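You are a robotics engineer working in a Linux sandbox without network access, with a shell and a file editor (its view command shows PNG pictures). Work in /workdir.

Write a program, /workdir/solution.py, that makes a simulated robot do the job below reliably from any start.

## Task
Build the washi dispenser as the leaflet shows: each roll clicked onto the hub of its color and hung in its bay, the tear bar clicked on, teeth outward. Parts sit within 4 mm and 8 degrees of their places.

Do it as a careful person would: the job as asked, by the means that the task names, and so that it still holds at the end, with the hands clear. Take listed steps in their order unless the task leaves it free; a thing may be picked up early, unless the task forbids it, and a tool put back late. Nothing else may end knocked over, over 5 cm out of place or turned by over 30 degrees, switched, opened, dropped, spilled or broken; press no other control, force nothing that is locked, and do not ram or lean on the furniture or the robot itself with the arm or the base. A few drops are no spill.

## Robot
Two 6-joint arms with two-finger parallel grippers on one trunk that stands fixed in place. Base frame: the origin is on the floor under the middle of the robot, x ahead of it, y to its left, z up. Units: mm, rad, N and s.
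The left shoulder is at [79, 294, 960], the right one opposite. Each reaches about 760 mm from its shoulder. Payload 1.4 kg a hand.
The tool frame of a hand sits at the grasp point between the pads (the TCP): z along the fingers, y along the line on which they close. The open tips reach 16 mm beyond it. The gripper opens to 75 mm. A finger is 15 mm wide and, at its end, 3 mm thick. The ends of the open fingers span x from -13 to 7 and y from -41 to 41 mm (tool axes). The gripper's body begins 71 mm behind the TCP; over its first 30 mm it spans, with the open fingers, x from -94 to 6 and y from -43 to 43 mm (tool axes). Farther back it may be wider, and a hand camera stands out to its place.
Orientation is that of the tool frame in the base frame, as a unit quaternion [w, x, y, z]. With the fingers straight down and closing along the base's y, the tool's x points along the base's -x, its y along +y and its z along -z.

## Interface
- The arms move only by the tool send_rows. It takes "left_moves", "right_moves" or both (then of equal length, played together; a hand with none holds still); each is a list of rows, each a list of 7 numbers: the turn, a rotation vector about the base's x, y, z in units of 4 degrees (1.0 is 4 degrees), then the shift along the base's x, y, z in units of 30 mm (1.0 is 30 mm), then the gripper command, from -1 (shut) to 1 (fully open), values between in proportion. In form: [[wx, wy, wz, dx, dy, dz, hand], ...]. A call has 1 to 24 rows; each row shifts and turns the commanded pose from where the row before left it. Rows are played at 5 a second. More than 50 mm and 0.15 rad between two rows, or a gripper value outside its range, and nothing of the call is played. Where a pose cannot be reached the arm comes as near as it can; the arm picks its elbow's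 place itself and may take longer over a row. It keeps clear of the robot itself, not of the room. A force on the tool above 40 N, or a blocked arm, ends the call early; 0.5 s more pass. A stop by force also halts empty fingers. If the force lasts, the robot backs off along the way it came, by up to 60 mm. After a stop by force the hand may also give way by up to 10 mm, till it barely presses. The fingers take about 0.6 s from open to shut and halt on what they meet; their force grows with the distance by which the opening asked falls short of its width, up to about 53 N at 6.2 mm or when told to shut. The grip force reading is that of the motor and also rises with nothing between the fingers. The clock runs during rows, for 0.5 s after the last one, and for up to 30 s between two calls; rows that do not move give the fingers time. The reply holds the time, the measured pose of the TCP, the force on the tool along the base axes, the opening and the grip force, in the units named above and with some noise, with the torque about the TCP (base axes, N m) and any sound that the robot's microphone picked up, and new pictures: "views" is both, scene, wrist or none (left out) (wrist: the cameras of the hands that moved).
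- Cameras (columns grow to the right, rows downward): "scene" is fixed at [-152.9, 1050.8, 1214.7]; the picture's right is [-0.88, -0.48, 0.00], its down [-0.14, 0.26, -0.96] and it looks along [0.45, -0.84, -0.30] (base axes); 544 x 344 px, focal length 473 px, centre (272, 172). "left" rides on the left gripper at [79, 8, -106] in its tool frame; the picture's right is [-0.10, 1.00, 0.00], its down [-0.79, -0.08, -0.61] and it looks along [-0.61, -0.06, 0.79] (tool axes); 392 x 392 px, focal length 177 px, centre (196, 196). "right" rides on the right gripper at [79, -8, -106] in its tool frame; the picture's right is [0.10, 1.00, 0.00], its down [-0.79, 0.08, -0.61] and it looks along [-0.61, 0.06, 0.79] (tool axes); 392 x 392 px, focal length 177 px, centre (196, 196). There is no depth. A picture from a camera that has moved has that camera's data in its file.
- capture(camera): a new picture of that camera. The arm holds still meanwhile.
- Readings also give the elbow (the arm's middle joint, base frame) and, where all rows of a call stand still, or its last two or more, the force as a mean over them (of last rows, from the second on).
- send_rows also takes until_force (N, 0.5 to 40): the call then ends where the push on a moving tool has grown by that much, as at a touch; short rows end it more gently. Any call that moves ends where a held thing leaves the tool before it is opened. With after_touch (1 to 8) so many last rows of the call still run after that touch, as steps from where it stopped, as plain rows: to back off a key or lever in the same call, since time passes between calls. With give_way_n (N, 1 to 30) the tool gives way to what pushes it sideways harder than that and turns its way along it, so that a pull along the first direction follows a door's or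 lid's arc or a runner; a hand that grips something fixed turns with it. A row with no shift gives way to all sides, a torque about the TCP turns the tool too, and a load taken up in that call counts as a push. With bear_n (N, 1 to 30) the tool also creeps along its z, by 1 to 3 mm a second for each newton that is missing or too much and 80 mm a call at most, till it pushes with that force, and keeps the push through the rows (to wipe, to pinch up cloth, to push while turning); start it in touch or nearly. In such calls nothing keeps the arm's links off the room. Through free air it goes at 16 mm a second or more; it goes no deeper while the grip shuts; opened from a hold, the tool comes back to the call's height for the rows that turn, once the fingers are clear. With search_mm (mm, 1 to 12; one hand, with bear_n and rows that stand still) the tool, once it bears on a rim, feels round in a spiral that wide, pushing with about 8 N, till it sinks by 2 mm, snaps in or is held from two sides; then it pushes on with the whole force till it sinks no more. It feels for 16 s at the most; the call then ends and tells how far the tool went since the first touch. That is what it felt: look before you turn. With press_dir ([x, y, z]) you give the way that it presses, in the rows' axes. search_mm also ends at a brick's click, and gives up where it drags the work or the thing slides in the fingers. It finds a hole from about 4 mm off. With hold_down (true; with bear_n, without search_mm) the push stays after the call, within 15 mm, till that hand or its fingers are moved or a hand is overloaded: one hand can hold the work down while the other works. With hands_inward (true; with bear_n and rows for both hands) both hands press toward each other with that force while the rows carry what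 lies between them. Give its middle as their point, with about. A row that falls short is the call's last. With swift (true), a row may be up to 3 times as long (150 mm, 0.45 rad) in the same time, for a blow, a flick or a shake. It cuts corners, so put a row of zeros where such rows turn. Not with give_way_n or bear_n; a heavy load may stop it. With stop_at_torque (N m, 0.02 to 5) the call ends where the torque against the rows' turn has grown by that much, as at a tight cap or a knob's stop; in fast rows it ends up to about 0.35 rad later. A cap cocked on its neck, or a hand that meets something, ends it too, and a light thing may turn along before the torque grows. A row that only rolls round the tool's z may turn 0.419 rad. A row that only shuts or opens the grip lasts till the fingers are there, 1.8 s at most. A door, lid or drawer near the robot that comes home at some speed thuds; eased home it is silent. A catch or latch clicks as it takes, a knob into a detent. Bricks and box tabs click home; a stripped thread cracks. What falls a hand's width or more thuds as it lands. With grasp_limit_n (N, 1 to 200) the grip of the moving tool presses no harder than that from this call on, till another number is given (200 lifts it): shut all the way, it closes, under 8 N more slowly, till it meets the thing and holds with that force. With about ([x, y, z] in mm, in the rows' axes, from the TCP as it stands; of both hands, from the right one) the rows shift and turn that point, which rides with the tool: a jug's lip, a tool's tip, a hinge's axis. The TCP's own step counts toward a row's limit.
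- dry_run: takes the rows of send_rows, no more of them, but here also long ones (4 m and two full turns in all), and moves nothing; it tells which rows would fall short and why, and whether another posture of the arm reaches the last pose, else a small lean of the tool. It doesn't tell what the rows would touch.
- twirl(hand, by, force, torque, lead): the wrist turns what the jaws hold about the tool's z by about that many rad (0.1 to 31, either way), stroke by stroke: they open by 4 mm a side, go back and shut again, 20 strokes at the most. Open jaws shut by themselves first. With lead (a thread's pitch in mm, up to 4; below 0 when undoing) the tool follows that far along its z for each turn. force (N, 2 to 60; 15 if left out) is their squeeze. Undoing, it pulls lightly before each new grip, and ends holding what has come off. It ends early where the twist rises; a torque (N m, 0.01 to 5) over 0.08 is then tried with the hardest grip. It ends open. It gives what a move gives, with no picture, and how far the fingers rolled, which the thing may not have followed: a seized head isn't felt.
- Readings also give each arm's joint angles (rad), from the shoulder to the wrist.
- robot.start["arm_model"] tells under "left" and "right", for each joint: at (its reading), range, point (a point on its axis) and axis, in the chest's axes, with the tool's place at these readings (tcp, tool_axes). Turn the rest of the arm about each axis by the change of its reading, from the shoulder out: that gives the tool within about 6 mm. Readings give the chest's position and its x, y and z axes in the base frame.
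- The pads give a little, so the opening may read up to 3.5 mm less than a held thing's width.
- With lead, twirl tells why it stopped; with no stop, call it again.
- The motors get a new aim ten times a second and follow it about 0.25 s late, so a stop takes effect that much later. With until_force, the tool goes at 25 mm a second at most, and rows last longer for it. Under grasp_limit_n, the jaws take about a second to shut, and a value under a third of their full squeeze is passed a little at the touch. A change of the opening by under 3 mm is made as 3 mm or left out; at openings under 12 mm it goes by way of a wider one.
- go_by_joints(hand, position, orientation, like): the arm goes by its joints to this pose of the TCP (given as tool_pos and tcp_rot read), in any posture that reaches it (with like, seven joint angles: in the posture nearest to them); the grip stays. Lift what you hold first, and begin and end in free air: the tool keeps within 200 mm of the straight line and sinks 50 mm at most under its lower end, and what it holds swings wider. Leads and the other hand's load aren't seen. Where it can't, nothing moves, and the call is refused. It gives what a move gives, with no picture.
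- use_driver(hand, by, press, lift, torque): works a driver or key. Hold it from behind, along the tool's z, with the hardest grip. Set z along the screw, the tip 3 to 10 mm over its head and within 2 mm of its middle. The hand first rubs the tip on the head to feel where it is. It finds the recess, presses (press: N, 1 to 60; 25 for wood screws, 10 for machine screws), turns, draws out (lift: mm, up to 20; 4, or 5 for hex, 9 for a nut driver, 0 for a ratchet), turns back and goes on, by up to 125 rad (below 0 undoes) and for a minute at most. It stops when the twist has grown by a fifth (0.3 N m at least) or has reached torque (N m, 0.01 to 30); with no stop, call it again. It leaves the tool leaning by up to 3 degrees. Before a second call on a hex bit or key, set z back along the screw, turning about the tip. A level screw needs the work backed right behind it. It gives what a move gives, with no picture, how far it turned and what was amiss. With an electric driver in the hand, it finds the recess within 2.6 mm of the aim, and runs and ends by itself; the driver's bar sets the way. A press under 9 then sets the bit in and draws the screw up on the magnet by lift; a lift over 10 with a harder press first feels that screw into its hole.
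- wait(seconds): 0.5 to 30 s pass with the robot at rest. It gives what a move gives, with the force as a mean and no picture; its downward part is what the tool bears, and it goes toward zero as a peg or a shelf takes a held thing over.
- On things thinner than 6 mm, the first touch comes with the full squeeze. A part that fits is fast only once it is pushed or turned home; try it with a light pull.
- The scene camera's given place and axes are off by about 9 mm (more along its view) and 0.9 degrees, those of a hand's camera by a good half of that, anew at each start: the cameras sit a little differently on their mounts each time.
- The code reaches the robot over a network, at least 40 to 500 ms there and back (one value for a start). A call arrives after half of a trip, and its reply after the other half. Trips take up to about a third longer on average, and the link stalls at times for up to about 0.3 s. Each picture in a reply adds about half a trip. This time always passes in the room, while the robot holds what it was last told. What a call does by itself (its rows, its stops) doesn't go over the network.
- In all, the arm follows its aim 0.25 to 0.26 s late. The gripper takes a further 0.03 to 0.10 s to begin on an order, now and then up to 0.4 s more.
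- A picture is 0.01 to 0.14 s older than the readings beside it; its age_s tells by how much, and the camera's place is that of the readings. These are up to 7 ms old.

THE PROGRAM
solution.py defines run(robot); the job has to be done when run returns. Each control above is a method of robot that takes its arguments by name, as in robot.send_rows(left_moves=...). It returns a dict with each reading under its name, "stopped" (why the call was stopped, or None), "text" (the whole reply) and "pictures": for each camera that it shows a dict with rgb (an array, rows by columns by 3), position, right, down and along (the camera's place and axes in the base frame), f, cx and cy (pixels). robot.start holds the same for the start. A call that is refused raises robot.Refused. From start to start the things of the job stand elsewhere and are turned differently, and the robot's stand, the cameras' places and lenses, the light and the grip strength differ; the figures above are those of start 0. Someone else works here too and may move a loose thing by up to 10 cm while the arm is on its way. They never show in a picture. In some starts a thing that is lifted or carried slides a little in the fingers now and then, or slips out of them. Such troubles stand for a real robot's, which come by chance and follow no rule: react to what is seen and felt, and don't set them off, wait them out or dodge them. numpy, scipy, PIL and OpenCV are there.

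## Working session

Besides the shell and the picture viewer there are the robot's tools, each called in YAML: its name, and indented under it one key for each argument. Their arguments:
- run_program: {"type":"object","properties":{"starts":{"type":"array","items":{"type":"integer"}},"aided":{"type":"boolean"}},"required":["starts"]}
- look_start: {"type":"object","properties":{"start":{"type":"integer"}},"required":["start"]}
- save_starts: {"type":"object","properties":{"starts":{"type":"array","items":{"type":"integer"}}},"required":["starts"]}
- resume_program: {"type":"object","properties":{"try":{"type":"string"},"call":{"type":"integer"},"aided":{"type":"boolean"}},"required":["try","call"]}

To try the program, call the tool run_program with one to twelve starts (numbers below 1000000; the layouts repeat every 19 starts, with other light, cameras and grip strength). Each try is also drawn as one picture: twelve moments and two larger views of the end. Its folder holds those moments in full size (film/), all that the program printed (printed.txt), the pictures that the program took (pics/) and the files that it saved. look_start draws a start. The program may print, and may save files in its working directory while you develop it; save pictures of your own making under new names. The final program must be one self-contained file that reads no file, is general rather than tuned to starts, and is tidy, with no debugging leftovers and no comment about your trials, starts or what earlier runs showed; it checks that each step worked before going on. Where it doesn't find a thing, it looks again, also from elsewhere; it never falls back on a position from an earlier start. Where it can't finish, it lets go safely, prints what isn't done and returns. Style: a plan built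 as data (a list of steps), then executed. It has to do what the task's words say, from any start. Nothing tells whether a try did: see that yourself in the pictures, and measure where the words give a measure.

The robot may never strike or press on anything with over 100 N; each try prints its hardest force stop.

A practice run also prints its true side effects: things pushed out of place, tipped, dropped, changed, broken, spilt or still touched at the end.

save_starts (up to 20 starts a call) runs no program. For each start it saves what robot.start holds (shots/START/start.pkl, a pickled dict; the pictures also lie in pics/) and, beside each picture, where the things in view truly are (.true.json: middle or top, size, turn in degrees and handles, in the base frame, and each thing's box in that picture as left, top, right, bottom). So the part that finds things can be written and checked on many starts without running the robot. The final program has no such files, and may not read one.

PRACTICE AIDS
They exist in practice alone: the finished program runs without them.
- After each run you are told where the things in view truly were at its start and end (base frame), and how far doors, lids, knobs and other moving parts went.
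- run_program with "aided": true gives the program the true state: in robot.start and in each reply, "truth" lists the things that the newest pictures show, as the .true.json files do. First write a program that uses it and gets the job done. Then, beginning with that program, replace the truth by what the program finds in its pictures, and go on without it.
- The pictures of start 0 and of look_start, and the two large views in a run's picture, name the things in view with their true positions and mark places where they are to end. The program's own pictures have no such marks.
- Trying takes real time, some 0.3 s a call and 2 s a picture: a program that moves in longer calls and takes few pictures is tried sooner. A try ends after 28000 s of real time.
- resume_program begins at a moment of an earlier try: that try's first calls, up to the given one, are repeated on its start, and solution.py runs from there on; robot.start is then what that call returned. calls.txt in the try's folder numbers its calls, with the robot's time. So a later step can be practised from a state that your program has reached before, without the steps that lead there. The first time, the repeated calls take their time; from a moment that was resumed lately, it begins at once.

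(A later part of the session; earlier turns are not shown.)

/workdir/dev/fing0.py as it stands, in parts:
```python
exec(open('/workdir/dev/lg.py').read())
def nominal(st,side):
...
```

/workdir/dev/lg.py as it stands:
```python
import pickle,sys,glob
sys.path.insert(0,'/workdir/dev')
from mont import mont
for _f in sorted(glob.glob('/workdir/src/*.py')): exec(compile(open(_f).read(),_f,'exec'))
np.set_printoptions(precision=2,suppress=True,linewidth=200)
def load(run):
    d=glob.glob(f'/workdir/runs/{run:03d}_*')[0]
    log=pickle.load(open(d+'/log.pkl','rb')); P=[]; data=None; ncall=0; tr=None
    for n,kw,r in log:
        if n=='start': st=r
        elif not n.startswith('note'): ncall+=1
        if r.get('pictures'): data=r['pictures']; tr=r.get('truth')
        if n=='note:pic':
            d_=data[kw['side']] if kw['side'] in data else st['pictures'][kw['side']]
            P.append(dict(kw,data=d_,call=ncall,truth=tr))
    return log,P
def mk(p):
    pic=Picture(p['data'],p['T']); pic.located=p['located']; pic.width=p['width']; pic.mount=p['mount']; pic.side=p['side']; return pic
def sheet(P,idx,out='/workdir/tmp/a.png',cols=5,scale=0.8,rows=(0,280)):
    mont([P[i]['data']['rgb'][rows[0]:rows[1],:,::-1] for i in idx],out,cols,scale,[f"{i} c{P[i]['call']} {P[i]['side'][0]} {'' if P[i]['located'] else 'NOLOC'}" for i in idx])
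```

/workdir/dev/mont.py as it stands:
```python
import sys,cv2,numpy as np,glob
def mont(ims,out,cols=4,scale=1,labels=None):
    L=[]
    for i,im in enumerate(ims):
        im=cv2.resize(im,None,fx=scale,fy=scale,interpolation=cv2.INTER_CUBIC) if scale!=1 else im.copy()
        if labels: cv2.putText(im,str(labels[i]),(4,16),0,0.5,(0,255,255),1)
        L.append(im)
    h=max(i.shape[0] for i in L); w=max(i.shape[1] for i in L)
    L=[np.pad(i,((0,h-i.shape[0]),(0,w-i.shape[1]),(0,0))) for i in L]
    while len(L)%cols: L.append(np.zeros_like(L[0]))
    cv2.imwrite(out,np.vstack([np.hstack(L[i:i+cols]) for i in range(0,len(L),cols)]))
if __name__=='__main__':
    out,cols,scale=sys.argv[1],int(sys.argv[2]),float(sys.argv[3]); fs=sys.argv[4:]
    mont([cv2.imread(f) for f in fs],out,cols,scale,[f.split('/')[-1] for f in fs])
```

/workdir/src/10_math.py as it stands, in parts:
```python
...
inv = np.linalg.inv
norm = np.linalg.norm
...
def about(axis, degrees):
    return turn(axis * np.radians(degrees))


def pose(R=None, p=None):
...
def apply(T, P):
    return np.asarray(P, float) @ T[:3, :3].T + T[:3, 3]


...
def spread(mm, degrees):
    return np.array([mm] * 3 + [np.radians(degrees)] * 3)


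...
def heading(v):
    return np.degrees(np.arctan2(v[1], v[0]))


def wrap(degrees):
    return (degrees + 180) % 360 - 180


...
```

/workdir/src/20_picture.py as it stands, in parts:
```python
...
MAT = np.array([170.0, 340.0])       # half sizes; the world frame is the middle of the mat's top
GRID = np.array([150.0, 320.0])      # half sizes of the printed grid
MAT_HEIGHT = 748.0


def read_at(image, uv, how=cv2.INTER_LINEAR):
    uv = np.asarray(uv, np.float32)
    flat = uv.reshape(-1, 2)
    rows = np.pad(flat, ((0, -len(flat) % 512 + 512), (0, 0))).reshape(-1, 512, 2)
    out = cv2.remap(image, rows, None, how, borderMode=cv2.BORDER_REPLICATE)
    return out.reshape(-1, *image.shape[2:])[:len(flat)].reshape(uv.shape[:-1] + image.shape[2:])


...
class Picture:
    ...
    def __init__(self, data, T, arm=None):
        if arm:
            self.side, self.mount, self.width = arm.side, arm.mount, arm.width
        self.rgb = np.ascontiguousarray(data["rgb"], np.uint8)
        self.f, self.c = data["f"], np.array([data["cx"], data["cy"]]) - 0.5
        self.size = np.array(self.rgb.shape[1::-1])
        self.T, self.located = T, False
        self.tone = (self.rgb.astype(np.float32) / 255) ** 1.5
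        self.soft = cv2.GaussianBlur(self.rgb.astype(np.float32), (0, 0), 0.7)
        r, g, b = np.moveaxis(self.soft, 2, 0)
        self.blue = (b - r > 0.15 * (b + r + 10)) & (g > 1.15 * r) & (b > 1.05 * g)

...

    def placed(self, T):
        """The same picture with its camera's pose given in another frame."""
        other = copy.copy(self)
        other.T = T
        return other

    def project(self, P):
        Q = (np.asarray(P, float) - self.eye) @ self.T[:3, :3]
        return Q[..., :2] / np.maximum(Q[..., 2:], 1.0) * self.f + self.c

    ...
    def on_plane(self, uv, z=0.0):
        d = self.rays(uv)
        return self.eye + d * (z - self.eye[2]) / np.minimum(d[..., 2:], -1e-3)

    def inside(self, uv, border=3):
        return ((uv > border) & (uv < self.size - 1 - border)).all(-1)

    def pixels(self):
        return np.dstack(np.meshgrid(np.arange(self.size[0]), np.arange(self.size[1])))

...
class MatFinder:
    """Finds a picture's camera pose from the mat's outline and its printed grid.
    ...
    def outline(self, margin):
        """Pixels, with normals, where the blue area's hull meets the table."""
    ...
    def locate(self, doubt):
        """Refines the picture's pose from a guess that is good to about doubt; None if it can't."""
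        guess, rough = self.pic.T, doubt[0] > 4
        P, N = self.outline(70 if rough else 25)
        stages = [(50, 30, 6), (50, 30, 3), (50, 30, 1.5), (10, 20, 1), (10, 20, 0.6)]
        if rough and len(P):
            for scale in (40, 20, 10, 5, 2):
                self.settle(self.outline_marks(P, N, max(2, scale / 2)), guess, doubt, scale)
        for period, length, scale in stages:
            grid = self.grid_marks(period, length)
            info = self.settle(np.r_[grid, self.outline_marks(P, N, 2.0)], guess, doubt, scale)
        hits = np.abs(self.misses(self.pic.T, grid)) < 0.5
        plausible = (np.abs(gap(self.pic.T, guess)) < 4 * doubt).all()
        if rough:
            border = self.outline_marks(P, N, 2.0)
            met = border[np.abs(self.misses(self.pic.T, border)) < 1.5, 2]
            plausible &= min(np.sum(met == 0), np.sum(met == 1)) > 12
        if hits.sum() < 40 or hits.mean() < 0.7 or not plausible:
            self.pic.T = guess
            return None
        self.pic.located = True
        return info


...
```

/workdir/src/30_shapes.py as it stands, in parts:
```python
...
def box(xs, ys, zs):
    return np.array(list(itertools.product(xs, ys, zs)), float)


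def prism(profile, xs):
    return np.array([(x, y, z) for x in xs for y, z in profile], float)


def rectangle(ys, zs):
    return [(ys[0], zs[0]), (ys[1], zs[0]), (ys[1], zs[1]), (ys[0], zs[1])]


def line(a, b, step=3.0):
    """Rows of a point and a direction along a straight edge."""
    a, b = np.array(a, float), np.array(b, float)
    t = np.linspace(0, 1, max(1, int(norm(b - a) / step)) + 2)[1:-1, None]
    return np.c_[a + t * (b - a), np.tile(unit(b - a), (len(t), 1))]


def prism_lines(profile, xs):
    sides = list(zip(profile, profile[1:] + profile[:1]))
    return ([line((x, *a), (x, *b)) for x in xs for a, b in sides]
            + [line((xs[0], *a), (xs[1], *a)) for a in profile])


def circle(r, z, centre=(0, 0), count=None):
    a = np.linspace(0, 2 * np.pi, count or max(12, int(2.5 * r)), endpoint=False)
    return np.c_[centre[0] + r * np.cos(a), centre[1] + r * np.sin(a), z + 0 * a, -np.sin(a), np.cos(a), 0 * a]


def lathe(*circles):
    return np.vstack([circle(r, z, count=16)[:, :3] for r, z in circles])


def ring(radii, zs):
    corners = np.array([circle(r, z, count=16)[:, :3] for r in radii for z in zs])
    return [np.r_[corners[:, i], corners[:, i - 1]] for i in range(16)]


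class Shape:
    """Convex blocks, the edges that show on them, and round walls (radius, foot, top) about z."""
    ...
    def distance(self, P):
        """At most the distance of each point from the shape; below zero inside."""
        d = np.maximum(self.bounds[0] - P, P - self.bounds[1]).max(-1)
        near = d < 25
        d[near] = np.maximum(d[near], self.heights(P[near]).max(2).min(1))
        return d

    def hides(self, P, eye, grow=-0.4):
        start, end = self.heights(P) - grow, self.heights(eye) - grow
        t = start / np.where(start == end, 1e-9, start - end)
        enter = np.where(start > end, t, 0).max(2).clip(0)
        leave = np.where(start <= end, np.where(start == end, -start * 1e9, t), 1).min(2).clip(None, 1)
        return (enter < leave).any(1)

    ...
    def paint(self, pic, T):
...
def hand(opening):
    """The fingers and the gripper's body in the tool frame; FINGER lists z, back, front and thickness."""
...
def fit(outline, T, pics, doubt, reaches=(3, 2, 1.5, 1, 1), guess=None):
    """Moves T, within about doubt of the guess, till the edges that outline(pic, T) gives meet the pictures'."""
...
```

run_program:
  starts: [1,2,3,7,10,13]
  aided: true

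```text
start 1: the program ran to its end; ended at 53 s after 24 calls; force stops 0; side effects: none; picture: runs/008_start1/film.png
truly, at the start (base frame, mm): dispenser stand middle [536.0, -79.0, 774.0], turned 63.0 degrees; pink hub middle [556.0, 227.0, 764.0], turned -78.0 degrees; yellow hub middle [421.0, 125.0, 762.0], turned -8.0 degrees; green hub middle [574.0, 58.0, 762.0], turned 109.0 degrees; purple hub middle [476.0, 229.0, 763.0], turned -83.0 degrees; pink washi roll middle [390.0, -353.0, 755.0], turned 54.0 degrees; yellow washi roll middle [406.0, -143.0, 755.0], turned 144.0 degrees; green washi roll middle [502.0, -358.0, 755.0], turned -51.0 degrees; purple washi roll middle [489.0, -257.0, 755.0], turned -165.0 degrees; tear bar middle [656.0, -50.0, 752.0], turned -84.0 degrees; blue work mat middle [509.0, -54.0, 744.0], turned -88.0 degrees
truly, at the end (base frame, mm): dispenser stand middle [536.0, -79.0, 774.0], turned 63.0 degrees; yellow hub middle [421.0, 125.0, 762.0], turned -8.0 degrees; green hub middle [574.0, 58.0, 762.0], turned 109.0 degrees; purple hub middle [476.0, 229.0, 763.0], turned -83.0 degrees; pink washi roll middle [390.0, -353.0, 755.0], turned 54.0 degrees; yellow washi roll middle [406.0, -143.0, 755.0], turned 144.0 degrees; green washi roll middle [502.0, -358.0, 755.0], turned -51.0 degrees; purple washi roll middle [489.0, -257.0, 755.0], turned -165.0 degrees; tear bar middle [656.0, -50.0, 752.0], turned -84.0 degrees; hub holder middle [542.0, 152.0, 752.0], turned -88.0 degrees; mounting board middle [500.0, -780.0, 901.0], turned -90.0 degrees
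True 5 [-45.75 224.44 182.24] True [ 3.18  3.    1.21  0.18  0.28 -1.54]
True 10 [ 33.34 205.49 147.97] True [-0.84  0.72  0.51 -0.06  0.14 -0.43]
True 10 [-72.29 131.87 134.43] False [ 0.3   1.05 -0.18 -0.14  0.    0.04]
True 20 [-76.28  24.72 142.49] True [-1.99  3.26 -2.59  0.44 -0.05  0.16]
True 10 [ 38.59  88.49 136.  ] True [-1.68  0.03 -0.04  0.14 -0.11 -0.21]
True 5 [ -48.52 -225.49  194.34] True [-14.23   2.93  -0.28  -0.97  -1.54   0.12]
True 10 [  30.76 -197.31  158.39] True [-1.06 -1.64 -1.61 -0.26  0.57 -0.2 ]
True 5 [ -57.03 -128.74  145.33] True [ 1.12 -0.96 -1.32  0.02 -0.43 -0.19]
True 10 [-54.28 -24.5  156.75] True [ 0.48 -0.15 -0.66 -0.38  0.01 -0.04]
True 5 [ 39.19 -79.82 150.2 ] True [-0.97  0.14 -0.39 -0.05 -0.15  0.3 ]

start 2: the program ran to its end; ended at 53 s after 24 calls; force stops 0; side effects: none; picture: runs/008_start2/film.png
truly, at the start (base frame, mm): dispenser stand middle [588.0, 2.0, 774.0], turned 56.0 degrees; pink hub middle [579.0, 290.0, 762.0], turned -50.0 degrees; yellow hub middle [455.0, 128.0, 762.0], turned -65.0 degrees; green hub middle [467.0, 264.0, 762.0], turned -81.0 degrees; purple hub middle [514.0, 137.0, 766.0], turned -91.0 degrees; pink washi roll middle [445.0, -107.0, 755.0], turned -72.0 degrees; yellow washi roll middle [507.0, -138.0, 755.0], turned 87.0 degrees; green washi roll middle [405.0, -242.0, 755.0], turned 40.0 degrees; purple washi roll middle [400.0, -12.0, 755.0], turned 168.0 degrees; tear bar middle [662.0, -195.0, 752.0], turned -95.0 degrees; mounting board middle [500.0, -680.0, 901.0], turned -90.0 degrees
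truly, at the end (base frame, mm): dispenser stand middle [588.0, 2.0, 774.0], turned 56.0 degrees; pink hub middle [579.0, 290.0, 762.0], turned -50.0 degrees; yellow hub middle [455.0, 128.0, 762.0], turned -65.0 degrees; purple hub middle [514.0, 137.0, 766.0], turned -91.0 degrees; pink washi roll middle [445.0, -107.0, 755.0], turned -72.0 degrees; yellow washi roll middle [507.0, -138.0, 755.0], turned 87.0 degrees; green washi roll middle [405.0, -242.0, 755.0], turned 40.0 degrees; purple washi roll middle [400.0, -12.0, 755.0], turned 168.0 degrees; tear bar middle [662.0, -195.0, 752.0], turned -95.0 degrees; mounting board middle [500.0, -680.0, 901.0], turned -90.0 degrees; hub holder middle [555.0, 176.0, 752.0], turned -91.0 degrees; cats drawer middle [524.0, -763.0, 770.0], slid to 0.0 (shut 0.0, open 302.0)
truly, parts that move: cats drawer slides from 0 (shut) to 302 (open) mm: 0 at the start, 0 to 0 on the way, 0 at the end
True 5 [-49.03 224.07 190.59] True [-3.89 -0.27  2.65  1.36  0.17 -2.7 ]
True 10 [ 29.46 201.21 155.08] False [-0.1   0.05 -0.19 -0.05  0.01 -0.05]
True 10 [-72.83 134.15 143.06] True [ 4.67  0.1  -1.54  0.17 -0.06  0.27]
True 20 [-80.85  22.91 150.08] True [ 1.8   1.54 -1.14  0.54  0.13  0.07]
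True 10 [ 31.33  88.69 142.59] True [-1.34 -0.98  0.17  0.16 -0.15 -0.12]
True 5 [ -37.38 -215.74  179.82] True [-1.25 -7.57 -1.6   1.64 -1.24  1.87]
True 10 [  46.79 -199.72  147.57] True [-0.13 -1.76  0.2   0.33  0.37 -0.13]
True 5 [ -61.64 -113.83  128.89] False [-0.09  0.59 -0.13 -0.03  0.02  0.02]
True 15 [-55.11 -15.23 142.37] True [ 0.34 -0.53 -1.86 -0.26  0.03 -0.05]
True 10 [ 38.01 -73.21 136.29] True [-1.5   0.67  0.56 -0.16 -0.04  0.23]

start 3: the program ran to its end; ended at 58 s after 24 calls; force stops 0; side effects: none; picture: runs/008_start3/film.png
truly, at the start (base frame, mm): dispenser stand middle [441.0, -48.0, 774.0], turned -90.0 degrees; pink hub middle [355.0, 159.0, 762.0], turned -83.0 degrees; yellow hub middle [325.0, -80.0, 762.0], turned -123.0 degrees; green hub middle [409.0, 62.0, 762.0], turned 5.0 degrees; purple hub middle [397.0, 237.0, 763.0], turned 31.0 degrees; pink washi roll middle [420.0, -372.0, 755.0], turned 111.0 degrees; yellow washi roll middle [307.0, -201.0, 755.0], turned -47.0 degrees; green washi roll middle [318.0, -268.0, 755.0], turned 0.0 degrees; purple washi roll middle [492.0, -223.0, 755.0], turned -11.0 degrees; tear bar middle [558.0, -58.0, 752.0], turned 84.0 degrees; blue work mat middle [411.0, -48.0, 744.0], turned -90.0 degrees; hub holder middle [453.0, 157.0, 752.0], turned -90.0 degrees; washi dispenser leaflet middle [712.0, -180.0, 873.0], turned -93.0 degrees
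truly, at the end (base frame, mm): dispenser stand middle [441.0, -48.0, 774.0], turned -90.0 degrees; pink hub middle [355.0, 159.0, 762.0], turned -83.0 degrees; yellow hub middle [325.0, -80.0, 762.0], turned -123.0 degrees; green hub middle [409.0, 62.0, 762.0], turned 5.0 degrees; purple hub middle [397.0, 237.0, 763.0], turned 31.0 degrees; pink washi roll middle [420.0, -372.0, 755.0], turned 111.0 degrees; yellow washi roll middle [307.0, -201.0, 755.0], turned -47.0 degrees; green washi roll middle [318.0, -268.0, 755.0], turned 0.0 degrees; purple washi roll middle [492.0, -223.0, 755.0], turned -11.0 degrees; tear bar middle [558.0, -58.0, 752.0], turned 84.0 degrees; hub holder middle [453.0, 157.0, 752.0], turned -90.0 degrees; mounting board middle [400.0, -780.0, 901.0], turned -90.0 degrees; blue work mat middle [411.0, -48.0, 744.0], turned -90.0 degrees
True 0 [-33.68 226.82 189.25] True [-15.22  -5.72  -1.57   1.44  -2.85   2.08]
True 0 [ 50.46 218.03 158.77] True [ 1.51 -5.97 -0.65 -0.32 -0.07  0.5 ]
True 0 [-60.84 116.07 136.98] False [ 0.92 -0.09 -0.08 -0.12  0.25  0.01]
True 10 [-56.09  27.2  150.74] True [-1.8   2.11 -2.31  0.16 -0.25  0.29]
True 0 [ 55.9   80.38 147.55] True [-1.33  0.12  0.2   0.12 -0.04 -0.01]
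True 0 [ -30.19 -226.99  195.68] True [-9.44  1.48 -2.34 -1.87 -3.32  3.45]
True 0 [  53.37 -216.43  165.53] True [-3.59  0.81 -1.81 -0.59 -0.71 -0.01]
True 0 [ -50.79 -116.62  142.89] False [ 0.51  0.43 -0.24  0.13  0.04  0.04]
True 0 [-26.46 -24.2  155.54] True [ 1.84  0.47 -5.29  0.16 -1.05 -0.29]
True 0 [ 54.1  -76.57 154.39] True [-2.02  0.18 -0.01 -0.    0.21  0.23]

start 7: the program ran to its end; ended at 51 s after 24 calls; force stops 0; side effects: none; picture: runs/008_start7/film.png
truly, at the start (base frame, mm): dispenser stand middle [450.0, 5.0, 774.0], turned -90.0 degrees; pink hub middle [365.0, -42.0, 762.0], turned -74.0 degrees; yellow hub middle [367.0, 230.0, 762.0], turned -36.0 degrees; green hub middle [506.0, 112.0, 762.0], turned -160.0 degrees; purple hub middle [445.0, 325.0, 762.0], turned -163.0 degrees; pink washi roll middle [389.0, -289.0, 755.0], turned 126.0 degrees; yellow washi roll middle [337.0, -121.0, 755.0], turned 57.0 degrees; green washi roll middle [318.0, -252.0, 755.0], turned -107.0 degrees; purple washi roll middle [321.0, 83.0, 755.0], turned 95.0 degrees; tear bar middle [542.0, -3.0, 752.0], turned 80.0 degrees; blue work mat middle [420.0, 5.0, 744.0], turned -90.0 degrees; hub holder middle [460.0, 210.0, 752.0], turned -90.0 degrees
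truly, at the end (base frame, mm): dispenser stand middle [450.0, 5.0, 774.0], turned -90.0 degrees; pink hub middle [365.0, -42.0, 762.0], turned -74.0 degrees; yellow hub middle [367.0, 230.0, 762.0], turned -36.0 degrees; green hub middle [506.0, 112.0, 762.0], turned -160.0 degrees; purple hub middle [445.0, 325.0, 762.0], turned -163.0 degrees; pink washi roll middle [389.0, -289.0, 755.0], turned 126.0 degrees; yellow washi roll middle [337.0, -121.0, 755.0], turned 57.0 degrees; green washi roll middle [318.0, -252.0, 755.0], turned -107.0 degrees; purple washi roll middle [321.0, 83.0, 755.0], turned 95.0 degrees; tear bar middle [542.0, -3.0, 752.0], turned 80.0 degrees; mounting board middle [400.0, -680.0, 901.0], turned -90.0 degrees; hub holder middle [460.0, 210.0, 752.0], turned -90.0 degrees; glue tin middle [600.0, -680.0, 909.0], turned 180.0 degrees; cats drawer middle [424.0, -763.0, 770.0], slid to 0.0 (shut 0.0, open 302.0)
truly, parts that move: cats drawer slides from 0 (shut) to 302 (open) mm: 0 at the start, 0 to 0 on the way, 0 at the end
True 0 [-20.34 218.69 176.52] True [-10.25  -2.45  -2.03  -0.02  -1.96   0.71]
True 0 [ 68.48 218.86 148.67] True [-0.36 -2.57 -0.33  0.02  0.44 -0.46]
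True 0 [-55.15 104.97 122.  ] True [-1.35 -0.03 -2.14  0.52 -0.48  0.2 ]
True 5 [-29.92  17.07 137.88] True [ 2.9   1.48 -1.4   0.33 -0.35  0.06]
True 0 [ 63.18  63.03 138.88] True [-0.81  0.04  0.64  0.16 -0.08 -0.22]
True 0 [ -28.37 -223.27  181.28] True [-6.8   2.59  0.95 -1.65 -1.02 -0.  ]
True 0 [  58.5  -217.59  151.87] True [ 0.02  2.95 -0.13 -0.07  0.1   0.23]
True 0 [ -58.39 -112.37  128.18] False [-0.29  1.1  -0.24 -0.02 -0.13  0.06]
True 5 [-38.14 -21.14 142.64] True [ 3.91  0.19 -2.51 -0.44 -0.35 -0.24]
True 0 [ 58.49 -72.17 141.26] True [-1.2   0.64  0.76 -0.31  0.02  0.24]

start 10: the program ran to its end; ended at 50 s after 24 calls; force stops 0; side effects: none; picture: runs/008_start10/film.png
truly, at the start (base frame, mm): dispenser stand middle [526.0, 32.0, 774.0], turned -155.0 degrees; pink hub middle [388.0, 366.0, 762.0], turned 45.0 degrees; yellow hub middle [354.0, 213.0, 762.0], turned 42.0 degrees; green hub middle [529.0, 377.0, 762.0], turned 140.0 degrees; purple hub middle [339.0, 90.0, 762.0], turned 136.0 degrees; pink washi roll middle [490.0, -211.0, 755.0], turned -89.0 degrees; yellow washi roll middle [334.0, -164.0, 755.0], turned 57.0 degrees; green washi roll middle [428.0, -278.0, 755.0], turned 140.0 degrees; purple washi roll middle [326.0, 6.0, 755.0], turned 152.0 degrees; tear bar middle [602.0, -144.0, 752.0], turned 90.0 degrees; mounting board middle [450.0, -630.0, 901.0], turned -90.0 degrees; blue work mat middle [455.0, 49.0, 744.0], turned -89.0 degrees; hub holder middle [491.0, 254.0, 752.0], turned -89.0 degrees; cats drawer middle [474.0, -713.0, 770.0], slid to 0.0 (shut 0.0, open 302.0); glue tin middle [650.0, -630.0, 909.0], turned 180.0 degrees
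truly, at the end (base frame, mm): dispenser stand middle [526.0, 32.0, 774.0], turned -155.0 degrees; pink hub middle [388.0, 366.0, 762.0], turned 45.0 degrees; yellow hub middle [354.0, 213.0, 762.0], turned 42.0 degrees; green hub middle [529.0, 377.0, 762.0], turned 140.0 degrees; purple hub middle [339.0, 90.0, 762.0], turned 136.0 degrees; pink washi roll middle [490.0, -211.0, 755.0], turned -89.0 degrees; yellow washi roll middle [334.0, -164.0, 755.0], turned 57.0 degrees; green washi roll middle [428.0, -278.0, 755.0], turned 140.0 degrees; purple washi roll middle [326.0, 6.0, 755.0], turned 152.0 degrees; tear bar middle [602.0, -144.0, 752.0], turned 90.0 degrees; mounting board middle [450.0, -630.0, 901.0], turned -90.0 degrees; hub holder middle [491.0, 254.0, 752.0], turned -89.0 degrees; cats drawer middle [474.0, -713.0, 770.0], slid to 0.0 (shut 0.0, open 302.0); glue tin middle [650.0, -630.0, 909.0], turned 180.0 degrees
truly, parts that move: cats drawer slides from 0 (shut) to 302 (open) mm: 0 at the start, 0 to 0 on the way, 0 at the end
True 0 [-22.25 219.22 177.96] True [ 10.71 -22.51   4.23   1.39   0.88  -1.81]
True 0 [ 67.   216.8  149.63] True [-1.09 -2.35  1.24  0.45  0.69 -0.74]
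True 0 [-52.46 108.36 123.88] True [ 3.1   1.22 -2.3  -0.07  0.01  0.3 ]
True 5 [-31.46  18.78 139.32] True [ 0.19  0.91 -2.12  0.69 -0.23  0.08]
True 0 [ 60.31  63.09 139.58] True [-2.02  0.49 -0.59 -0.1  -0.23 -0.31]
True 0 [ -30.88 -222.61  187.11] True [  5.27 -25.71   4.81  -0.16   3.13  -0.65]
True 0 [  54.95 -216.47  157.25] True [ 0.76 -1.19  1.37  0.08  0.62 -0.63]
True 5 [ -66.14 -123.28  137.07] False [ 0.25 -0.94 -0.08  0.08  0.08 -0.08]
True 10 [-53.2  -23.15 148.89] True [ 1.72 -1.16 -3.6  -1.01  0.11  0.34]
True 5 [ 46.77 -83.67 143.39] True [-1.69  0.7   0.01 -0.13 -0.14  0.21]

start 13: the program ran to its end; ended at 55 s after 24 calls; force stops 0; side effects: none; picture: runs/008_start13/film.png
truly, at the start (base frame, mm): dispenser stand middle [439.0, -82.0, 774.0], turned -90.0 degrees; pink hub middle [280.0, -88.0, 762.0], turned 89.0 degrees; yellow hub middle [313.0, 181.0, 762.0], turned -74.0 degrees; green hub middle [336.0, -20.0, 762.0], turned -14.0 degrees; purple hub middle [482.0, 211.0, 762.0], turned 121.0 degrees; pink washi roll middle [421.0, -341.0, 755.0], turned 40.0 degrees; yellow washi roll middle [484.0, -416.0, 755.0], turned -143.0 degrees; green washi roll middle [337.0, -165.0, 755.0], turned 17.0 degrees; purple washi roll middle [397.0, -265.0, 755.0], turned -31.0 degrees; tear bar middle [533.0, -287.0, 752.0], turned -84.0 degrees; hub holder middle [450.0, 123.0, 752.0], turned -90.0 degrees; blue work mat middle [409.0, -82.0, 744.0], turned -90.0 degrees; mounting board middle [400.0, -780.0, 901.0], turned -90.0 degrees
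truly, at the end (base frame, mm): dispenser stand middle [439.0, -82.0, 774.0], turned -90.0 degrees; pink hub middle [280.0, -88.0, 762.0], turned 89.0 degrees; yellow hub middle [313.0, 181.0, 762.0], turned -74.0 degrees; green hub middle [336.0, -20.0, 762.0], turned -14.0 degrees; purple hub middle [482.0, 211.0, 762.0], turned 121.0 degrees; pink washi roll middle [421.0, -341.0, 755.0], turned 40.0 degrees; yellow washi roll middle [484.0, -416.0, 755.0], turned -143.0 degrees; green washi roll middle [337.0, -165.0, 755.0], turned 17.0 degrees; purple washi roll middle [397.0, -265.0, 755.0], turned -31.0 degrees; tear bar middle [533.0, -287.0, 752.0], turned -84.0 degrees; mounting board middle [400.0, -780.0, 901.0], turned -90.0 degrees; hub holder middle [450.0, 123.0, 752.0], turned -90.0 degrees; blue work mat middle [409.0, -82.0, 744.0], turned -90.0 degrees
True 0 [-35.2  227.06 198.8 ] True [ -5.58 -16.51   0.45   2.38  -2.02   2.76]
True 0 [ 47.4  217.94 168.01] True [ 0.07 -3.53 -0.93  0.76  0.68  0.12]
True 5 [-67.86 126.88 149.09] True [-2.41  2.28 -0.12  1.04 -0.8  -0.05]
True 10 [-58.2   27.57 160.16] True [ 0.39  2.14 -1.92  0.22 -0.11  0.16]
True 0 [ 54.48  84.   156.52] True [-0.56  0.58  1.26 -0.01  0.08 -0.18]
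True 0 [ -30.46 -226.8   185.71] True [ 4.86 -8.19  5.59 -1.97  2.7   3.71]
True 0 [  55.43 -215.64  155.58] True [-0.04 -1.24  0.58 -0.8   0.6  -0.32]
True 0 [ -48.81 -120.78  133.19] True [ 3.87 -1.51 -1.7  -0.21  0.04 -0.17]
True 0 [-27.69 -25.82 145.67] True [ 0.04 -0.93 -1.98 -0.43 -0.15 -0.17]
True 0 [ 54.76 -74.01 144.57] True [-1.26 -0.23 -0.11 -0.13  0.06  0.31]
```

```bash
cd /workdir; python3 - <<'E'
s=open('/workdir/src/20_picture.py').read()
s=s.replace("""        if rough:
            border""","""        if doubt[0] > 10:
            border""")
open('/workdir/src/20_picture.py','w').write(s)
s=open('/workdir/dev/lg.py').read()
s=s.replace("def load(run):\n    d=glob.glob(f'/workdir/runs/{run:03d}_*')[0]","def load(run,start='*'):\n    d=glob.glob(f'/workdir/runs/{run:03d}_start{start}')[0]")
s+='''
def truth_world(log,tr=None):
    allt=[t for n,kw,r in log for t in (r.get('truth') or [])]
    M=[t for t in allt if t['name']=='blue work mat'][0]; H=[t for t in allt if t['name']=='hub holder']
    yaw=M['yaw']+90
    if H: yaw=heading(np.array(H[0]['centre'])-M['centre'])-heading([40,205])
    Mi=inv(pose(about(Z,yaw),M['centre'][:2]+[748]))
    return {t['name']:(apply(Mi,t['centre']),t.get('yaw',0)-yaw,t.get('tilt',0)) for t in (tr or allt)}
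def relocate(P):
    out=[]
    for p in P:
        pic=mk(p)
        if not pic.located: MatFinder(pic).locate(spread(8,2))
        out.append(pic)
    return out
def overlay(pic,items,z=None,size=400,pad=8):
    uvs=[pic.project(apply(T,sh.outline(apply(inv(T),pic.eye))[:,:3])) for sh,T in items]; uv=np.vstack(uvs); uv=uv[pic.inside(uv,0)]
    if len(uv)==0: return np.zeros((10,10,3),np.uint8)
    x0,y0=(uv.min(0)-pad).clip(0).astype(int); x1,y1=(uv.max(0)+pad).astype(int); im=(255*(pic.rgb[y0:y1,x0:x1,::-1]/255.)**0.75).astype(np.uint8)
    z=z or size/max(im.shape[:2]); im=cv2.resize(im,None,fx=z,fy=z,interpolation=cv2.INTER_CUBIC)
    for u,v in uv: cv2.circle(im,(int(((u-x0+.5)*z-.5)*16),int(((v-y0+.5)*z-.5)*16)),14,(255,255,0),-1,cv2.LINE_AA,4)
    return im
'''
open('/workdir/dev/lg.py','w').write(s)
E
cat > /tmp/a.py <<'E'
exec(open('/workdir/dev/lg.py').read())
rows={}; ims=[]
for run,s in [(8,1),(8,2),(8,3),(8,7),(8,10),(8,13),(6,6)]:
    log,P=load(run,s); tw=truth_world(log); pics=relocate(P if run==8 else P[1:6]+P[50:55]); print(s,[int(p.located) for p in pics])
    ims+= [pics[0].rgb[:260,:,::-1],pics[8].rgb[:260,:,::-1]]
    for side in ('left','right'):
      acc={}; mats=[]
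      for pic in pics:
        if pic.side!=side: continue
        W=pic.on_plane(pic.pixels()); mat=np.median(pic.soft[pic.blue&(np.abs(W[...,:2])<MAT).all(2)],0); mats.append(mat)
        for n,(c,yaw,tilt) in tw.items():
            if 'hub' in n and 'holder' not in n: Q=np.r_[circle(8,9.5)[:,:3],circle(13,-2)[:,:3]]+c
            elif 'roll' in n: Q=circle(18.5,7.5)[:,:3]+c
            elif 'bar' in n: Q=line((-40,2,4),(40,2,4))[:,:3]@about(Z,yaw).T+c
            elif 'stand' in n: Q=box(np.linspace(-55,55,10),np.linspace(-40,40,8),(-10,))@about(Z,yaw).T+c
            elif 'holder' in n: Q=box(np.linspace(-30,30,5),np.linspace(-30,30,5),(4,))+c
            else: continue
            uv=pic.project(Q)
            if pic.inside(uv).all() and uv[:,1].max()<175: acc.setdefault(n,[]).append(read_at(pic.soft,uv))
      print(' ',side,np.mean(mats,0).round())
      for n,v in acc.items(): rows.setdefault(n,[]).append((np.vstack(v),np.mean(mats,0)))
pickle.dump(rows,open('tmp/col.pkl','wb'))
for n in sorted(rows):
    out=[]
    for v,mat in rows[n]:
        hsv=cv2.cvtColor(v[None]/255,cv2.COLOR_RGB2HSV)[0]; out.append(np.r_[np.percentile((hsv[:,0]+30)%360-30,[10,50,90]),np.percentile(hsv[:,1],[10,50,90])*100,np.percentile(hsv[:,2],[10,50])*100])
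    out=np.array(out); print(f'{n:20s}',len(out),out.min(0).round(),out.max(0).round())
mont(ims,'tmp/a.png',4,1)
E
python3 /tmp/a.py
```

```text
1 [1, 1, 1, 1, 1, 1, 1, 1, 1, 1]
  left [ 45.  75. 116.]
  right [ 43.  69. 107.]
2 [1, 0, 1, 1, 1, 1, 1, 1, 1, 1]
  left [ 48.  81. 119.]
  right [ 52.  84. 122.]
3 [1, 1, 1, 1, 1, 1, 1, 1, 1, 1]
  left [ 38.  69. 110.]
  right [ 44.  74. 114.]
7 [1, 1, 1, 1, 1, 1, 1, 1, 1, 1]
  left [32. 60. 90.]
  right [ 44.  81. 122.]
10 [1, 1, 1, 1, 1, 1, 1, 1, 1, 1]
  left [ 70. 105. 150.]
  right [ 52.  82. 122.]
13 [1, 1, 1, 1, 1, 1, 1, 1, 1, 1]
  left [ 38.  71. 111.]
  right [ 39.  70. 107.]
6 [1, 1, 1, 1, 1, 1, 1, 1, 1, 1]
  left [ 41.  73. 112.]
  right [ 40.  71. 110.]
dispenser stand      9 [30. 31. 33. 43. 57. 83. 20. 30.] [36. 38. 39. 71. 85. 97. 30. 49.]
green hub            9 [106. 112. 122.  31.  40.  63.  19.  46.] [124. 125. 165.  53.  57.  96.  38.  67.]
green washi roll     8 [100. 110. 114.  30.  33.  39.  44.  49.] [121. 123. 131.  38.  41.  46.  76.  77.]
hub holder           7 [25. 27. 28. 44. 55. 62. 26. 32.] [30. 31. 33. 57. 64. 76. 42. 56.]
pink hub             10 [-27. -24. -21.  29.  33.  54.  26.  58.] [-19. -15. 326.  53.  56.  90.  62. 100.]
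pink washi roll      8 [-21. -20. -19.  34.  38.  39.  71.  77.] [-13. -11. -10.  41.  43.  45.  91.  97.]
purple hub           9 [269. 270. 272.  29.  36.  63.  21.  43.] [283. 290. 294.  55.  58.  90.  45.  67.]
purple washi roll    10 [266. 267. 268.  27.  36.  37.  49.  59.] [288. 289. 295.  36.  39.  43.  83.  89.]
tear bar             4 [ 7.  7.  9. 59. 66. 77. 65. 69.] [ 9.  9. 10. 81. 84. 86. 74. 86.]
yellow hub           11 [42. 43. 44. 44. 49. 66. 30. 67.] [ 45.  51.  60.  88.  91. 100.  70.  99.]
yellow washi roll    11 [42. 43. 44. 45. 55. 59. 66. 68.] [49. 49. 50. 57. 66. 73. 95. 96.]
```

View /workdir/tmp/a.png

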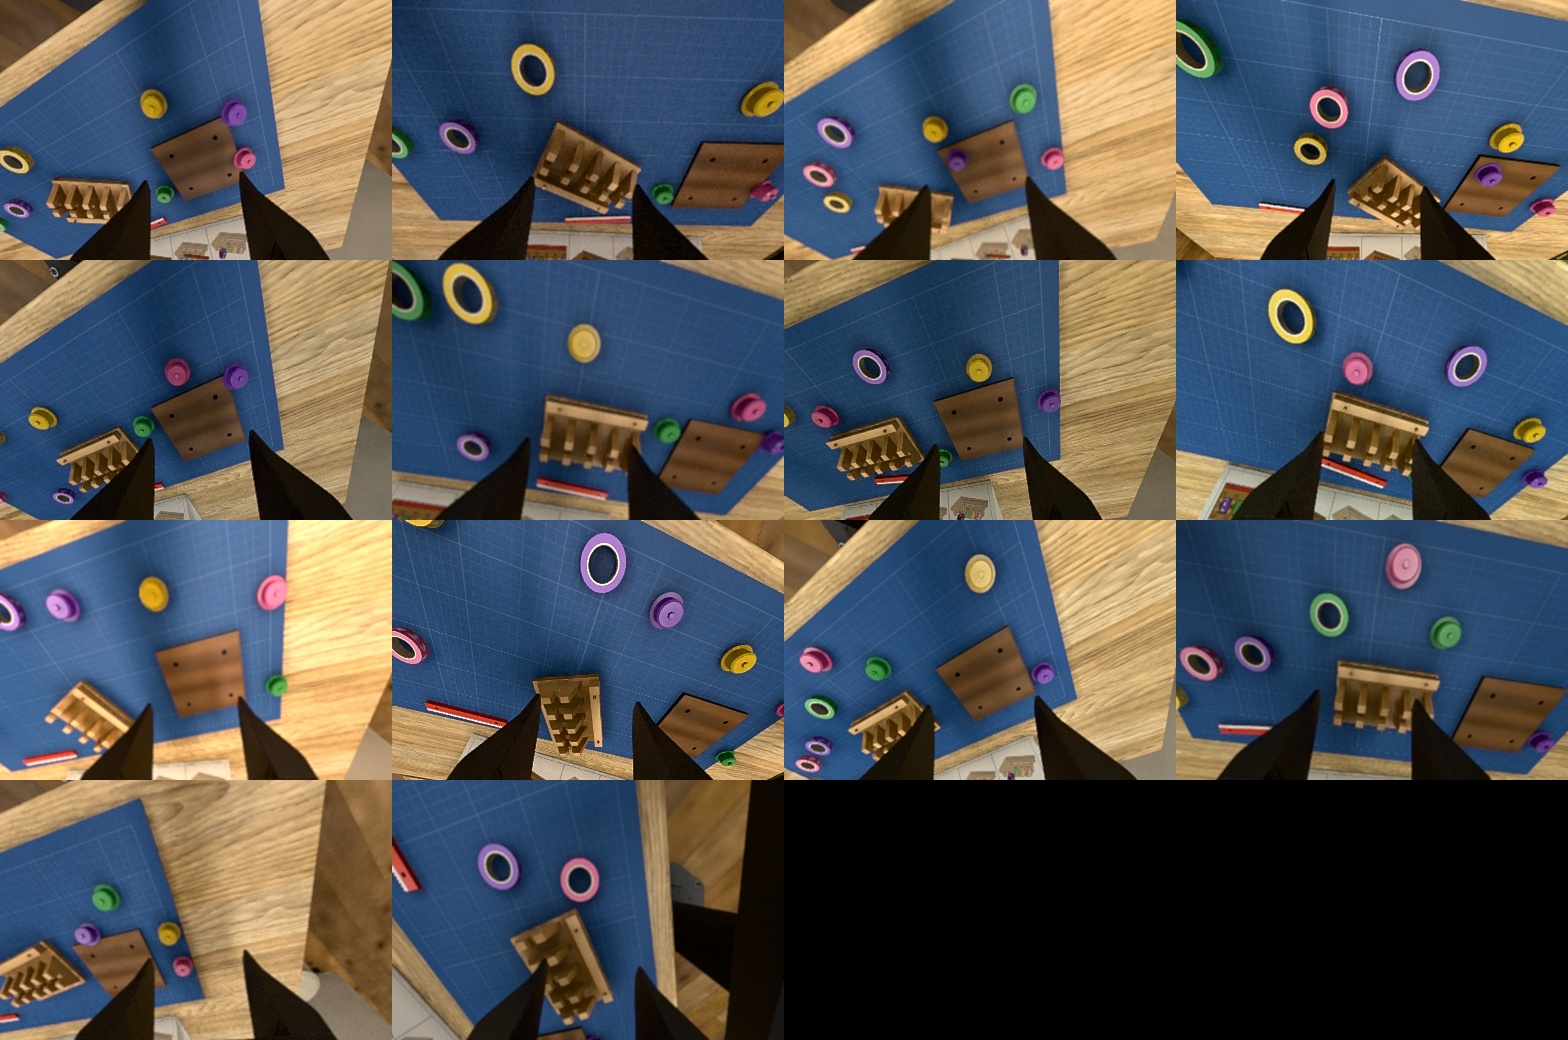

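```bash
cd /workdir; python3 - <<'E'
s=open('/workdir/src/20_picture.py').read()
s=s.replace("""MAT_HEIGHT = 748.0
""","""MAT_HEIGHT = 748.0
HUES = {"pink": (312, 356, 0.18), "yellow": (40.5, 70, 0.38), "green": (85, 172, 0.18),
        "purple": (255, 308, 0.18), "red": (348, 378, 0.45), "wood": (18, 44, 0.25)}   # from, to, least saturation
""")
s=s.replace("""    def placed(self, T):""","""    def mask(self, colour):
        if colour not in self.masks:
            hue, saturation, value = np.moveaxis(cv2.cvtColor(self.soft / 255, cv2.COLOR_RGB2HSV), 2, 0)
            low, high, least = HUES[colour]
            self.masks[colour] = ((hue - low) % 360 < high - low) & (saturation > least) & (value > 0.09)
        return self.masks[colour]

    def placed(self, T):""")
s=s.replace("self.T, self.located = T, False","self.T, self.located, self.masks = T, False, {}")
open('/workdir/src/20_picture.py','w').write(s)
E
cat > src/35_parts.py <<'E'


# ---------------------------------------------------------------- the parts

BAY_PITCH = 31.26
AXLE = np.array([0.0, 9.6, 36.7])       # of a hung hub, in the stand's frame
RAIL = np.array([0.0, -43.0, 29.0])     # middle of the rail's top, between its pegs
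PEG = 50.0
HOLDER_TOP, HOLE = 9.0, 44.0


def make_hub(drum=14.1, flange=18.5, face=12.2, shoulder=7.0, top=9.5, stub=3.0):
    blocks = [lathe((flange, -9.5), (flange, -7.5)), lathe((drum, -7.5), (drum, shoulder), (face, top)),
              lathe((stub, -14.5), (stub, 14.5))]
    edges = [circle(flange, -8.5), circle(drum, shoulder), circle(face, top), circle(stub, 14.5), circle(stub, -14.5)]
    return Shape(blocks, [circle(flange, -9.5), circle(flange, -7.5)] + edges[1:],
                 [(drum, -7.5, shoulder), (stub, top, 14.5), (stub, -14.5, -9.5)])


def make_roll(outer=22.0, core=14.3, half=7.5):
    return Shape(ring((core, outer), (-half, half)), [circle(r, z) for r in (core, outer) for z in (-half, half)],
                 [(outer, -half, half)])


def make_wheel(hub, roll):
    return Shape(hub.blocks + [lathe((22, -7.5), (22, 7.5))], [hub.edges, roll.edges], hub.walls + roll.walls)


def make_bar(length=67.0, back=7.0, front=-7.0, teeth=-10.5, height=9.0, hole=2.3, peg=PEG):
    body = rectangle((front, back), (0, height))
    edges = prism_lines(body, (-length, length)) + [line((-length, teeth, height), (length, teeth, height))]
    blade = box((-length, length), (teeth, front), (height - 1, height))
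    return Shape([prism(body, (-length, length)), blade], edges + [circle(hole, height, (x, 0)) for x in (-peg, peg)])


def make_stand(length=71.3, width=50.0, floor=11.1, rail=67.3, rail_width=6.8, rail_y=RAIL[1], rail_z=RAIL[2],
               pitch=BAY_PITCH, thick=4.9, middle=AXLE[1], foot=34.0, head=18.2, top=49.5, flare=7.06, slot=3.9):
    base, ledge = rectangle((-width, width), (0, floor)), rectangle((rail_y - rail_width, rail_y + rail_width), (floor, rail_z))
    blocks = [prism(base, (-length, length)), prism(ledge, (-rail, rail))]
    edges = prism_lines(base, (-length, length)) + prism_lines(ledge, (-rail, rail))
    half = [(foot, floor), (head, top), (flare, top), (slot, top - 5), (slot, 33.7)]
    left, right = [(middle - y, z) for y, z in half], [(middle + y, z) for y, z in half]
    for x in pitch * np.arange(-2, 3):
        xs = (x - thick, x + thick)
        blocks += [prism(side + [(side[-1][0], floor)], xs) for side in (left, right)]
        blocks.append(box(xs, (middle - 6, middle + 6), (0, 33.7)))
        edges += prism_lines(left + right[::-1], xs)
    return Shape(blocks, edges)


def make_holder(half=66.0, top=HOLDER_TOP, hole=3.5, apart=HOLE):
    plate = rectangle((-half, half), (0, top))
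    holes = [circle(hole, top, c[:2], 24) for c in box((-apart, apart), (-apart, apart), (0,))]
    return Shape([prism(plate, (-half, half))], prism_lines(plate, (-half, half)) + holes)


HUB, ROLL, BAR, STAND, HOLDER = make_hub(), make_roll(), make_bar(), make_stand(), make_holder()
WHEEL = make_wheel(HUB, ROLL)
E
cat > src/50_scene.py <<'E'


# ---------------------------------------------------------------- finding things

CELL = 3.0
FIELD = np.dstack(np.meshgrid(np.arange(-240, 241, CELL), np.arange(-420, 421, CELL), indexing="ij"))
LYING = np.array([30, 30, 0.05, 1e-4, 1e-4, 0.5])     # doubt of a thing known to lie flat
ANYHOW = np.array([30, 30, 10, 0.5, 0.5, 0.5])


class Thing:
    def __init__(self, name, colour, shape):
        self.name, self.colour, self.shape = name, colour, shape
        self.T = None           # its pose in the world, once it has been seen
        self.quality = 0.0

    @property
    def p(self):
        return self.T[:3, 3]

    @property
    def round(self):
        return self.shape in (HUB, ROLL, WHEEL)


def field_at(z):
    return np.dstack([FIELD, np.full(FIELD.shape[:2], z)])


@functools.lru_cache(None)
def template(shape, yaw, z):
    """The shape's cut at height z as positive weights, with a negative rim around it."""
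    reach = np.arange(-30, 31) * CELL if shape in (STAND, BAR, HOLDER) else np.arange(-11, 12) * CELL
    d = shape.distance(box(reach, reach, (z,)) @ about(Z, yaw)).reshape(len(reach), -1)
    inside, rim = d < 0, (d > 3) & (d < 12)
    return (inside / inside.sum() - 0.5 * rim / rim.sum()).astype(np.float32)


class Sight:
    """Finds one thing in a set of pictures; others are the shapes, with poses, that may hide it."""

    def __init__(self, thing, pics, others):
        self.thing, self.shape, self.pics, self.others = thing, thing.shape, pics, others

    def covers(self, pic):
        return self.others + [(hand(round(pic.width)), pic.tool)]

    def outline(self, pic, T):
        edges = self.shape.outline(apply(inv(T), pic.eye))
        W = apply(T, edges[:, :3])
        seen = pic.project(W)[:, 1] < 250
        for shape, place in self.covers(pic):
            eye, P = apply(inv(place), pic.eye), apply(inv(place), W[seen])
            if len(P) and shape.between(P, eye):
                seen[seen] = ~shape.hides(P, eye, -0.4 if shape in (STAND, HOLDER) else 1.2)
        return edges[seen]

    def open_view(self, pic):
        view = ~hand(round(pic.width)).paint(pic, pic.tool)
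        view[250:] = False
        return cv2.erode(view.astype(np.uint8), np.ones((5, 5))) > 0

    def votes(self, z):
        """How well the pictures agree that the thing's colour is there, over the table at height z."""
        total, count = 0, 0.3
        for pic in self.pics:
            colour = pic.mask(self.thing.colour).astype(np.float32)
            if self.thing.colour == "wood":
                ground = pic.on_plane(pic.pixels())[..., :2]
                colour *= 0.35 + 0.65 * (np.abs(ground) < MAT).all(2)
            W = field_at(z)
            uv = pic.project(W)
            seen = read_at(self.open_view(pic).astype(np.float32), uv) * pic.inside(uv)
            seen *= np.minimum(1, 300 / norm(W - pic.eye, axis=2)) ** 3
            total, count = total + seen * read_at(colour, uv), count + seen
        votes = (total / count).astype(np.float32)
        if self.shape is STAND:
            for shape, place in self.others:
                if shape is HOLDER:
                    votes[shape.distance(apply(inv(place), field_at(5))) < 3] *= 0.35
        return votes

    def spots(self, count):
        """The likeliest rough poses."""
        cuts, heights, yaws = {
            HUB: ((-8.5, 0, 7), (14.5, 22, 37), (0,)), ROLL: ((6,), (7.5, 22), (0,)), WHEEL: ((0,), (14.5, 22, 37, 60), (0,)),
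            BAR: ((7,), (0, 29), range(0, 180, 3)), STAND: ((9, 25, 45), (0,), range(0, 360, 5)),
            HOLDER: ((8,), (0,), range(-45, 45, 3))}[self.shape]
        votes = functools.lru_cache(None)(self.votes)
        layers = list(itertools.product(heights, yaws))
        scores = np.array([sum(cv2.filter2D(votes(z + cut), -1, template(self.shape, yaw, cut)) for cut in cuts)
                           for z, yaw in layers]) / len(cuts)
        found = []
        while len(found) < count and scores.max() > 0.12:
            layer, i, j = np.unravel_index(scores.argmax(), scores.shape)
            found.append(pose(about(Z, layers[layer][1]), [*FIELD[i, j], layers[layer][0]]))
            scores[:, norm(FIELD - FIELD[i, j], axis=2) < (25 if self.thing.round else 8)] = 0
        return found

    def overlap(self, T):
        """How well the thing's silhouette at T and its colour's area cover each other."""
        both, either = 0, 1
        for pic in self.pics:
            body = self.shape.paint(pic, T)
            if not body.any():
                continue
            near = (cv2.dilate(body.astype(np.uint8), np.ones((9, 9))) > 0) & self.open_view(pic)
            for shape, place in self.others:
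                if shape is not HOLDER and norm(place[:3, 3] - pic.eye) < norm(T[:3, 3] - pic.eye):
                    near &= ~shape.paint(pic, place)
            colour = pic.mask(self.thing.colour) & near
            both, either = both + (colour & body).sum(), either + (colour | body & near).sum()
        return both / either

    def refine(self, T, doubt, reaches=(4, 3, 2, 1.5, 1, 1)):
        """The fitted pose and its quality, from 0 to 1."""
        pics = [pic for pic in self.pics if pic.inside(pic.project(T[:3, 3]), -30)]
        pics = sorted(pics, key=lambda pic: -len(self.outline(pic, T)) / norm(pic.eye - T[:3, 3]))[:3]
        if not pics:
            return T, 0.0
        found = fit(self.outline, T, pics, doubt, reaches)
        return found.T, np.sqrt(found.support * Sight(self.thing, pics, self.others).overlap(found.T))

    def search(self):
        """The best pose and its quality, looking everywhere."""
        tries = []
        for T in self.spots(3):
            if self.thing.round:
                tries.append(self.refine(T, ANYHOW))
            else:
                turns = (0, 90) if self.shape is HOLDER else (0, 180)
                tries += [self.refine(T @ pose(about(Z, a)), LYING) for a in turns]
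        return max(tries, key=lambda found: found[1], default=(None, 0.0))
E
python3 - <<'E'
s=open('/workdir/src/30_shapes.py').read()
s=s.replace("""    def hides(self, P, eye, grow=-0.4):""","""    def between(self, P, eye):
        \"\"\"A quick test whether the shape can be in the way at all.\"\"\"
        return bool(((np.maximum(P.max(0), eye) > self.bounds[0]) & (np.minimum(P.min(0), eye) < self.bounds[1])).all())

    def hides(self, P, eye, grow=-0.4):""")
open('/workdir/src/30_shapes.py','w').write(s)
E
cat > dev/t_find.py <<'E'
exec(open('/workdir/dev/lg.py').read())
import time
ims=[]
for run,s in [(8,1),(8,2),(8,3),(8,7),(8,10),(8,13)][int(sys.argv[1]):int(sys.argv[2])]:
    log,P=load(run,s); tw=truth_world(log); pics=[p for p in relocate(P) if p.located]
    things=[Thing('hub holder','wood',HOLDER),Thing('dispenser stand','wood',STAND),Thing('tear bar','red',BAR)]+[Thing(f'{c} {n}',c,sh) for n,sh in (('hub',HUB),('washi roll',ROLL)) for c in ('pink','yellow','green','purple')]
    for th in things:
        t0=time.time(); sg=Sight(th,pics,[(o.shape,o.T) for o in things if o.T is not None]); th.T,q=sg.search()
        if th.T is None: print(s,th.name,'none'); continue
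        c,yaw,tilt=tw[th.name]; e=th.p-c
        print(s,f'{th.name:18s}',e.round(1),'yaw',round(wrap(heading(th.T[:,0])-yaw),1) if not th.round else '', 'tilt',round(np.degrees(np.arccos(min(1,th.T[2,2])))),tilt,'q %.2f t %.1f'%(q,time.time()-t0))
        pic=max(pics,key=lambda p:len(sg.outline(p,th.T))*p.inside(p.project(th.p),20)/norm(p.eye-th.p)); ims.append(overlay(pic,[(th.shape,th.T)],size=270))
mont(ims,'/workdir/tmp/a.png',6)
E
python3 dev/t_find.py 0 2
```

```text
1 hub holder         [-0.1  0.2 -4. ] yaw 179.9 tilt 0 0 q 0.75 t 0.5
1 dispenser stand    [  0.9   1.1 -26. ] yaw -0.3 tilt 0 0 q 0.66 t 2.5
1 tear bar           [ 4.4  1.2 -4. ] yaw 3.3 tilt 0 0 q 0.52 t 0.7
1 pink hub           [-0.7  1.   0.4] yaw  tilt 20 22 q 0.81 t 0.5
1 yellow hub         [-0.1 -0.1  0.7] yaw  tilt 1 0 q 0.82 t 0.5
1 green hub          [-0.5  0.6  1.8] yaw  tilt 1 0 q 0.87 t 0.5
1 purple hub         [-1.   0.1  0.8] yaw  tilt 9 18 q 0.70 t 0.5
1 pink washi roll    [1.  0.3 9.9] yaw  tilt 8 0 q 0.62 t 0.2
1 yellow washi roll  [1.  0.7 0.7] yaw  tilt 0 0 q 0.70 t 0.2
1 green washi roll   [1.3 0.8 0.4] yaw  tilt 1 0 q 0.70 t 0.2
1 purple washi roll  [0.8 0.5 0.6] yaw  tilt 1 0 q 0.72 t 0.2
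2 hub holder         [-0.1  0.  -4. ] yaw -179.9 tilt 0 0 q 0.74 t 0.4
2 dispenser stand    [  0.1  -0.7 -26. ] yaw -1.3 tilt 0 0 q 0.60 t 1.6
2 tear bar           [ 1.7 -0.1 -4. ] yaw 0.4 tilt 0 0 q 0.57 t 0.6
2 pink hub           [ 1.3 -0.   1.3] yaw  tilt 2 0 q 0.76 t 0.4
2 yellow hub         [ 0.2 -0.4  1.1] yaw  tilt 2 0 q 0.78 t 0.5
2 green hub          [ 1.1  0.3 -1.8] yaw  tilt 3 0 q 0.79 t 0.4
2 purple hub         [ 0.3 -0.4  1.2] yaw  tilt 2 0 q 0.77 t 0.5
2 pink washi roll    [-0.2  0.1  0.5] yaw  tilt 0 0 q 0.69 t 0.2
2 yellow washi roll  [0.3 0.3 0.6] yaw  tilt 1 0 q 0.79 t 0.2
2 green washi roll   [-0.2  0.8  0.5] yaw  tilt 0 0 q 0.76 t 0.2
2 purple washi roll  [ 0.3 -0.3  0.5] yaw  tilt 0 0 q 0.71 t 0.2
```

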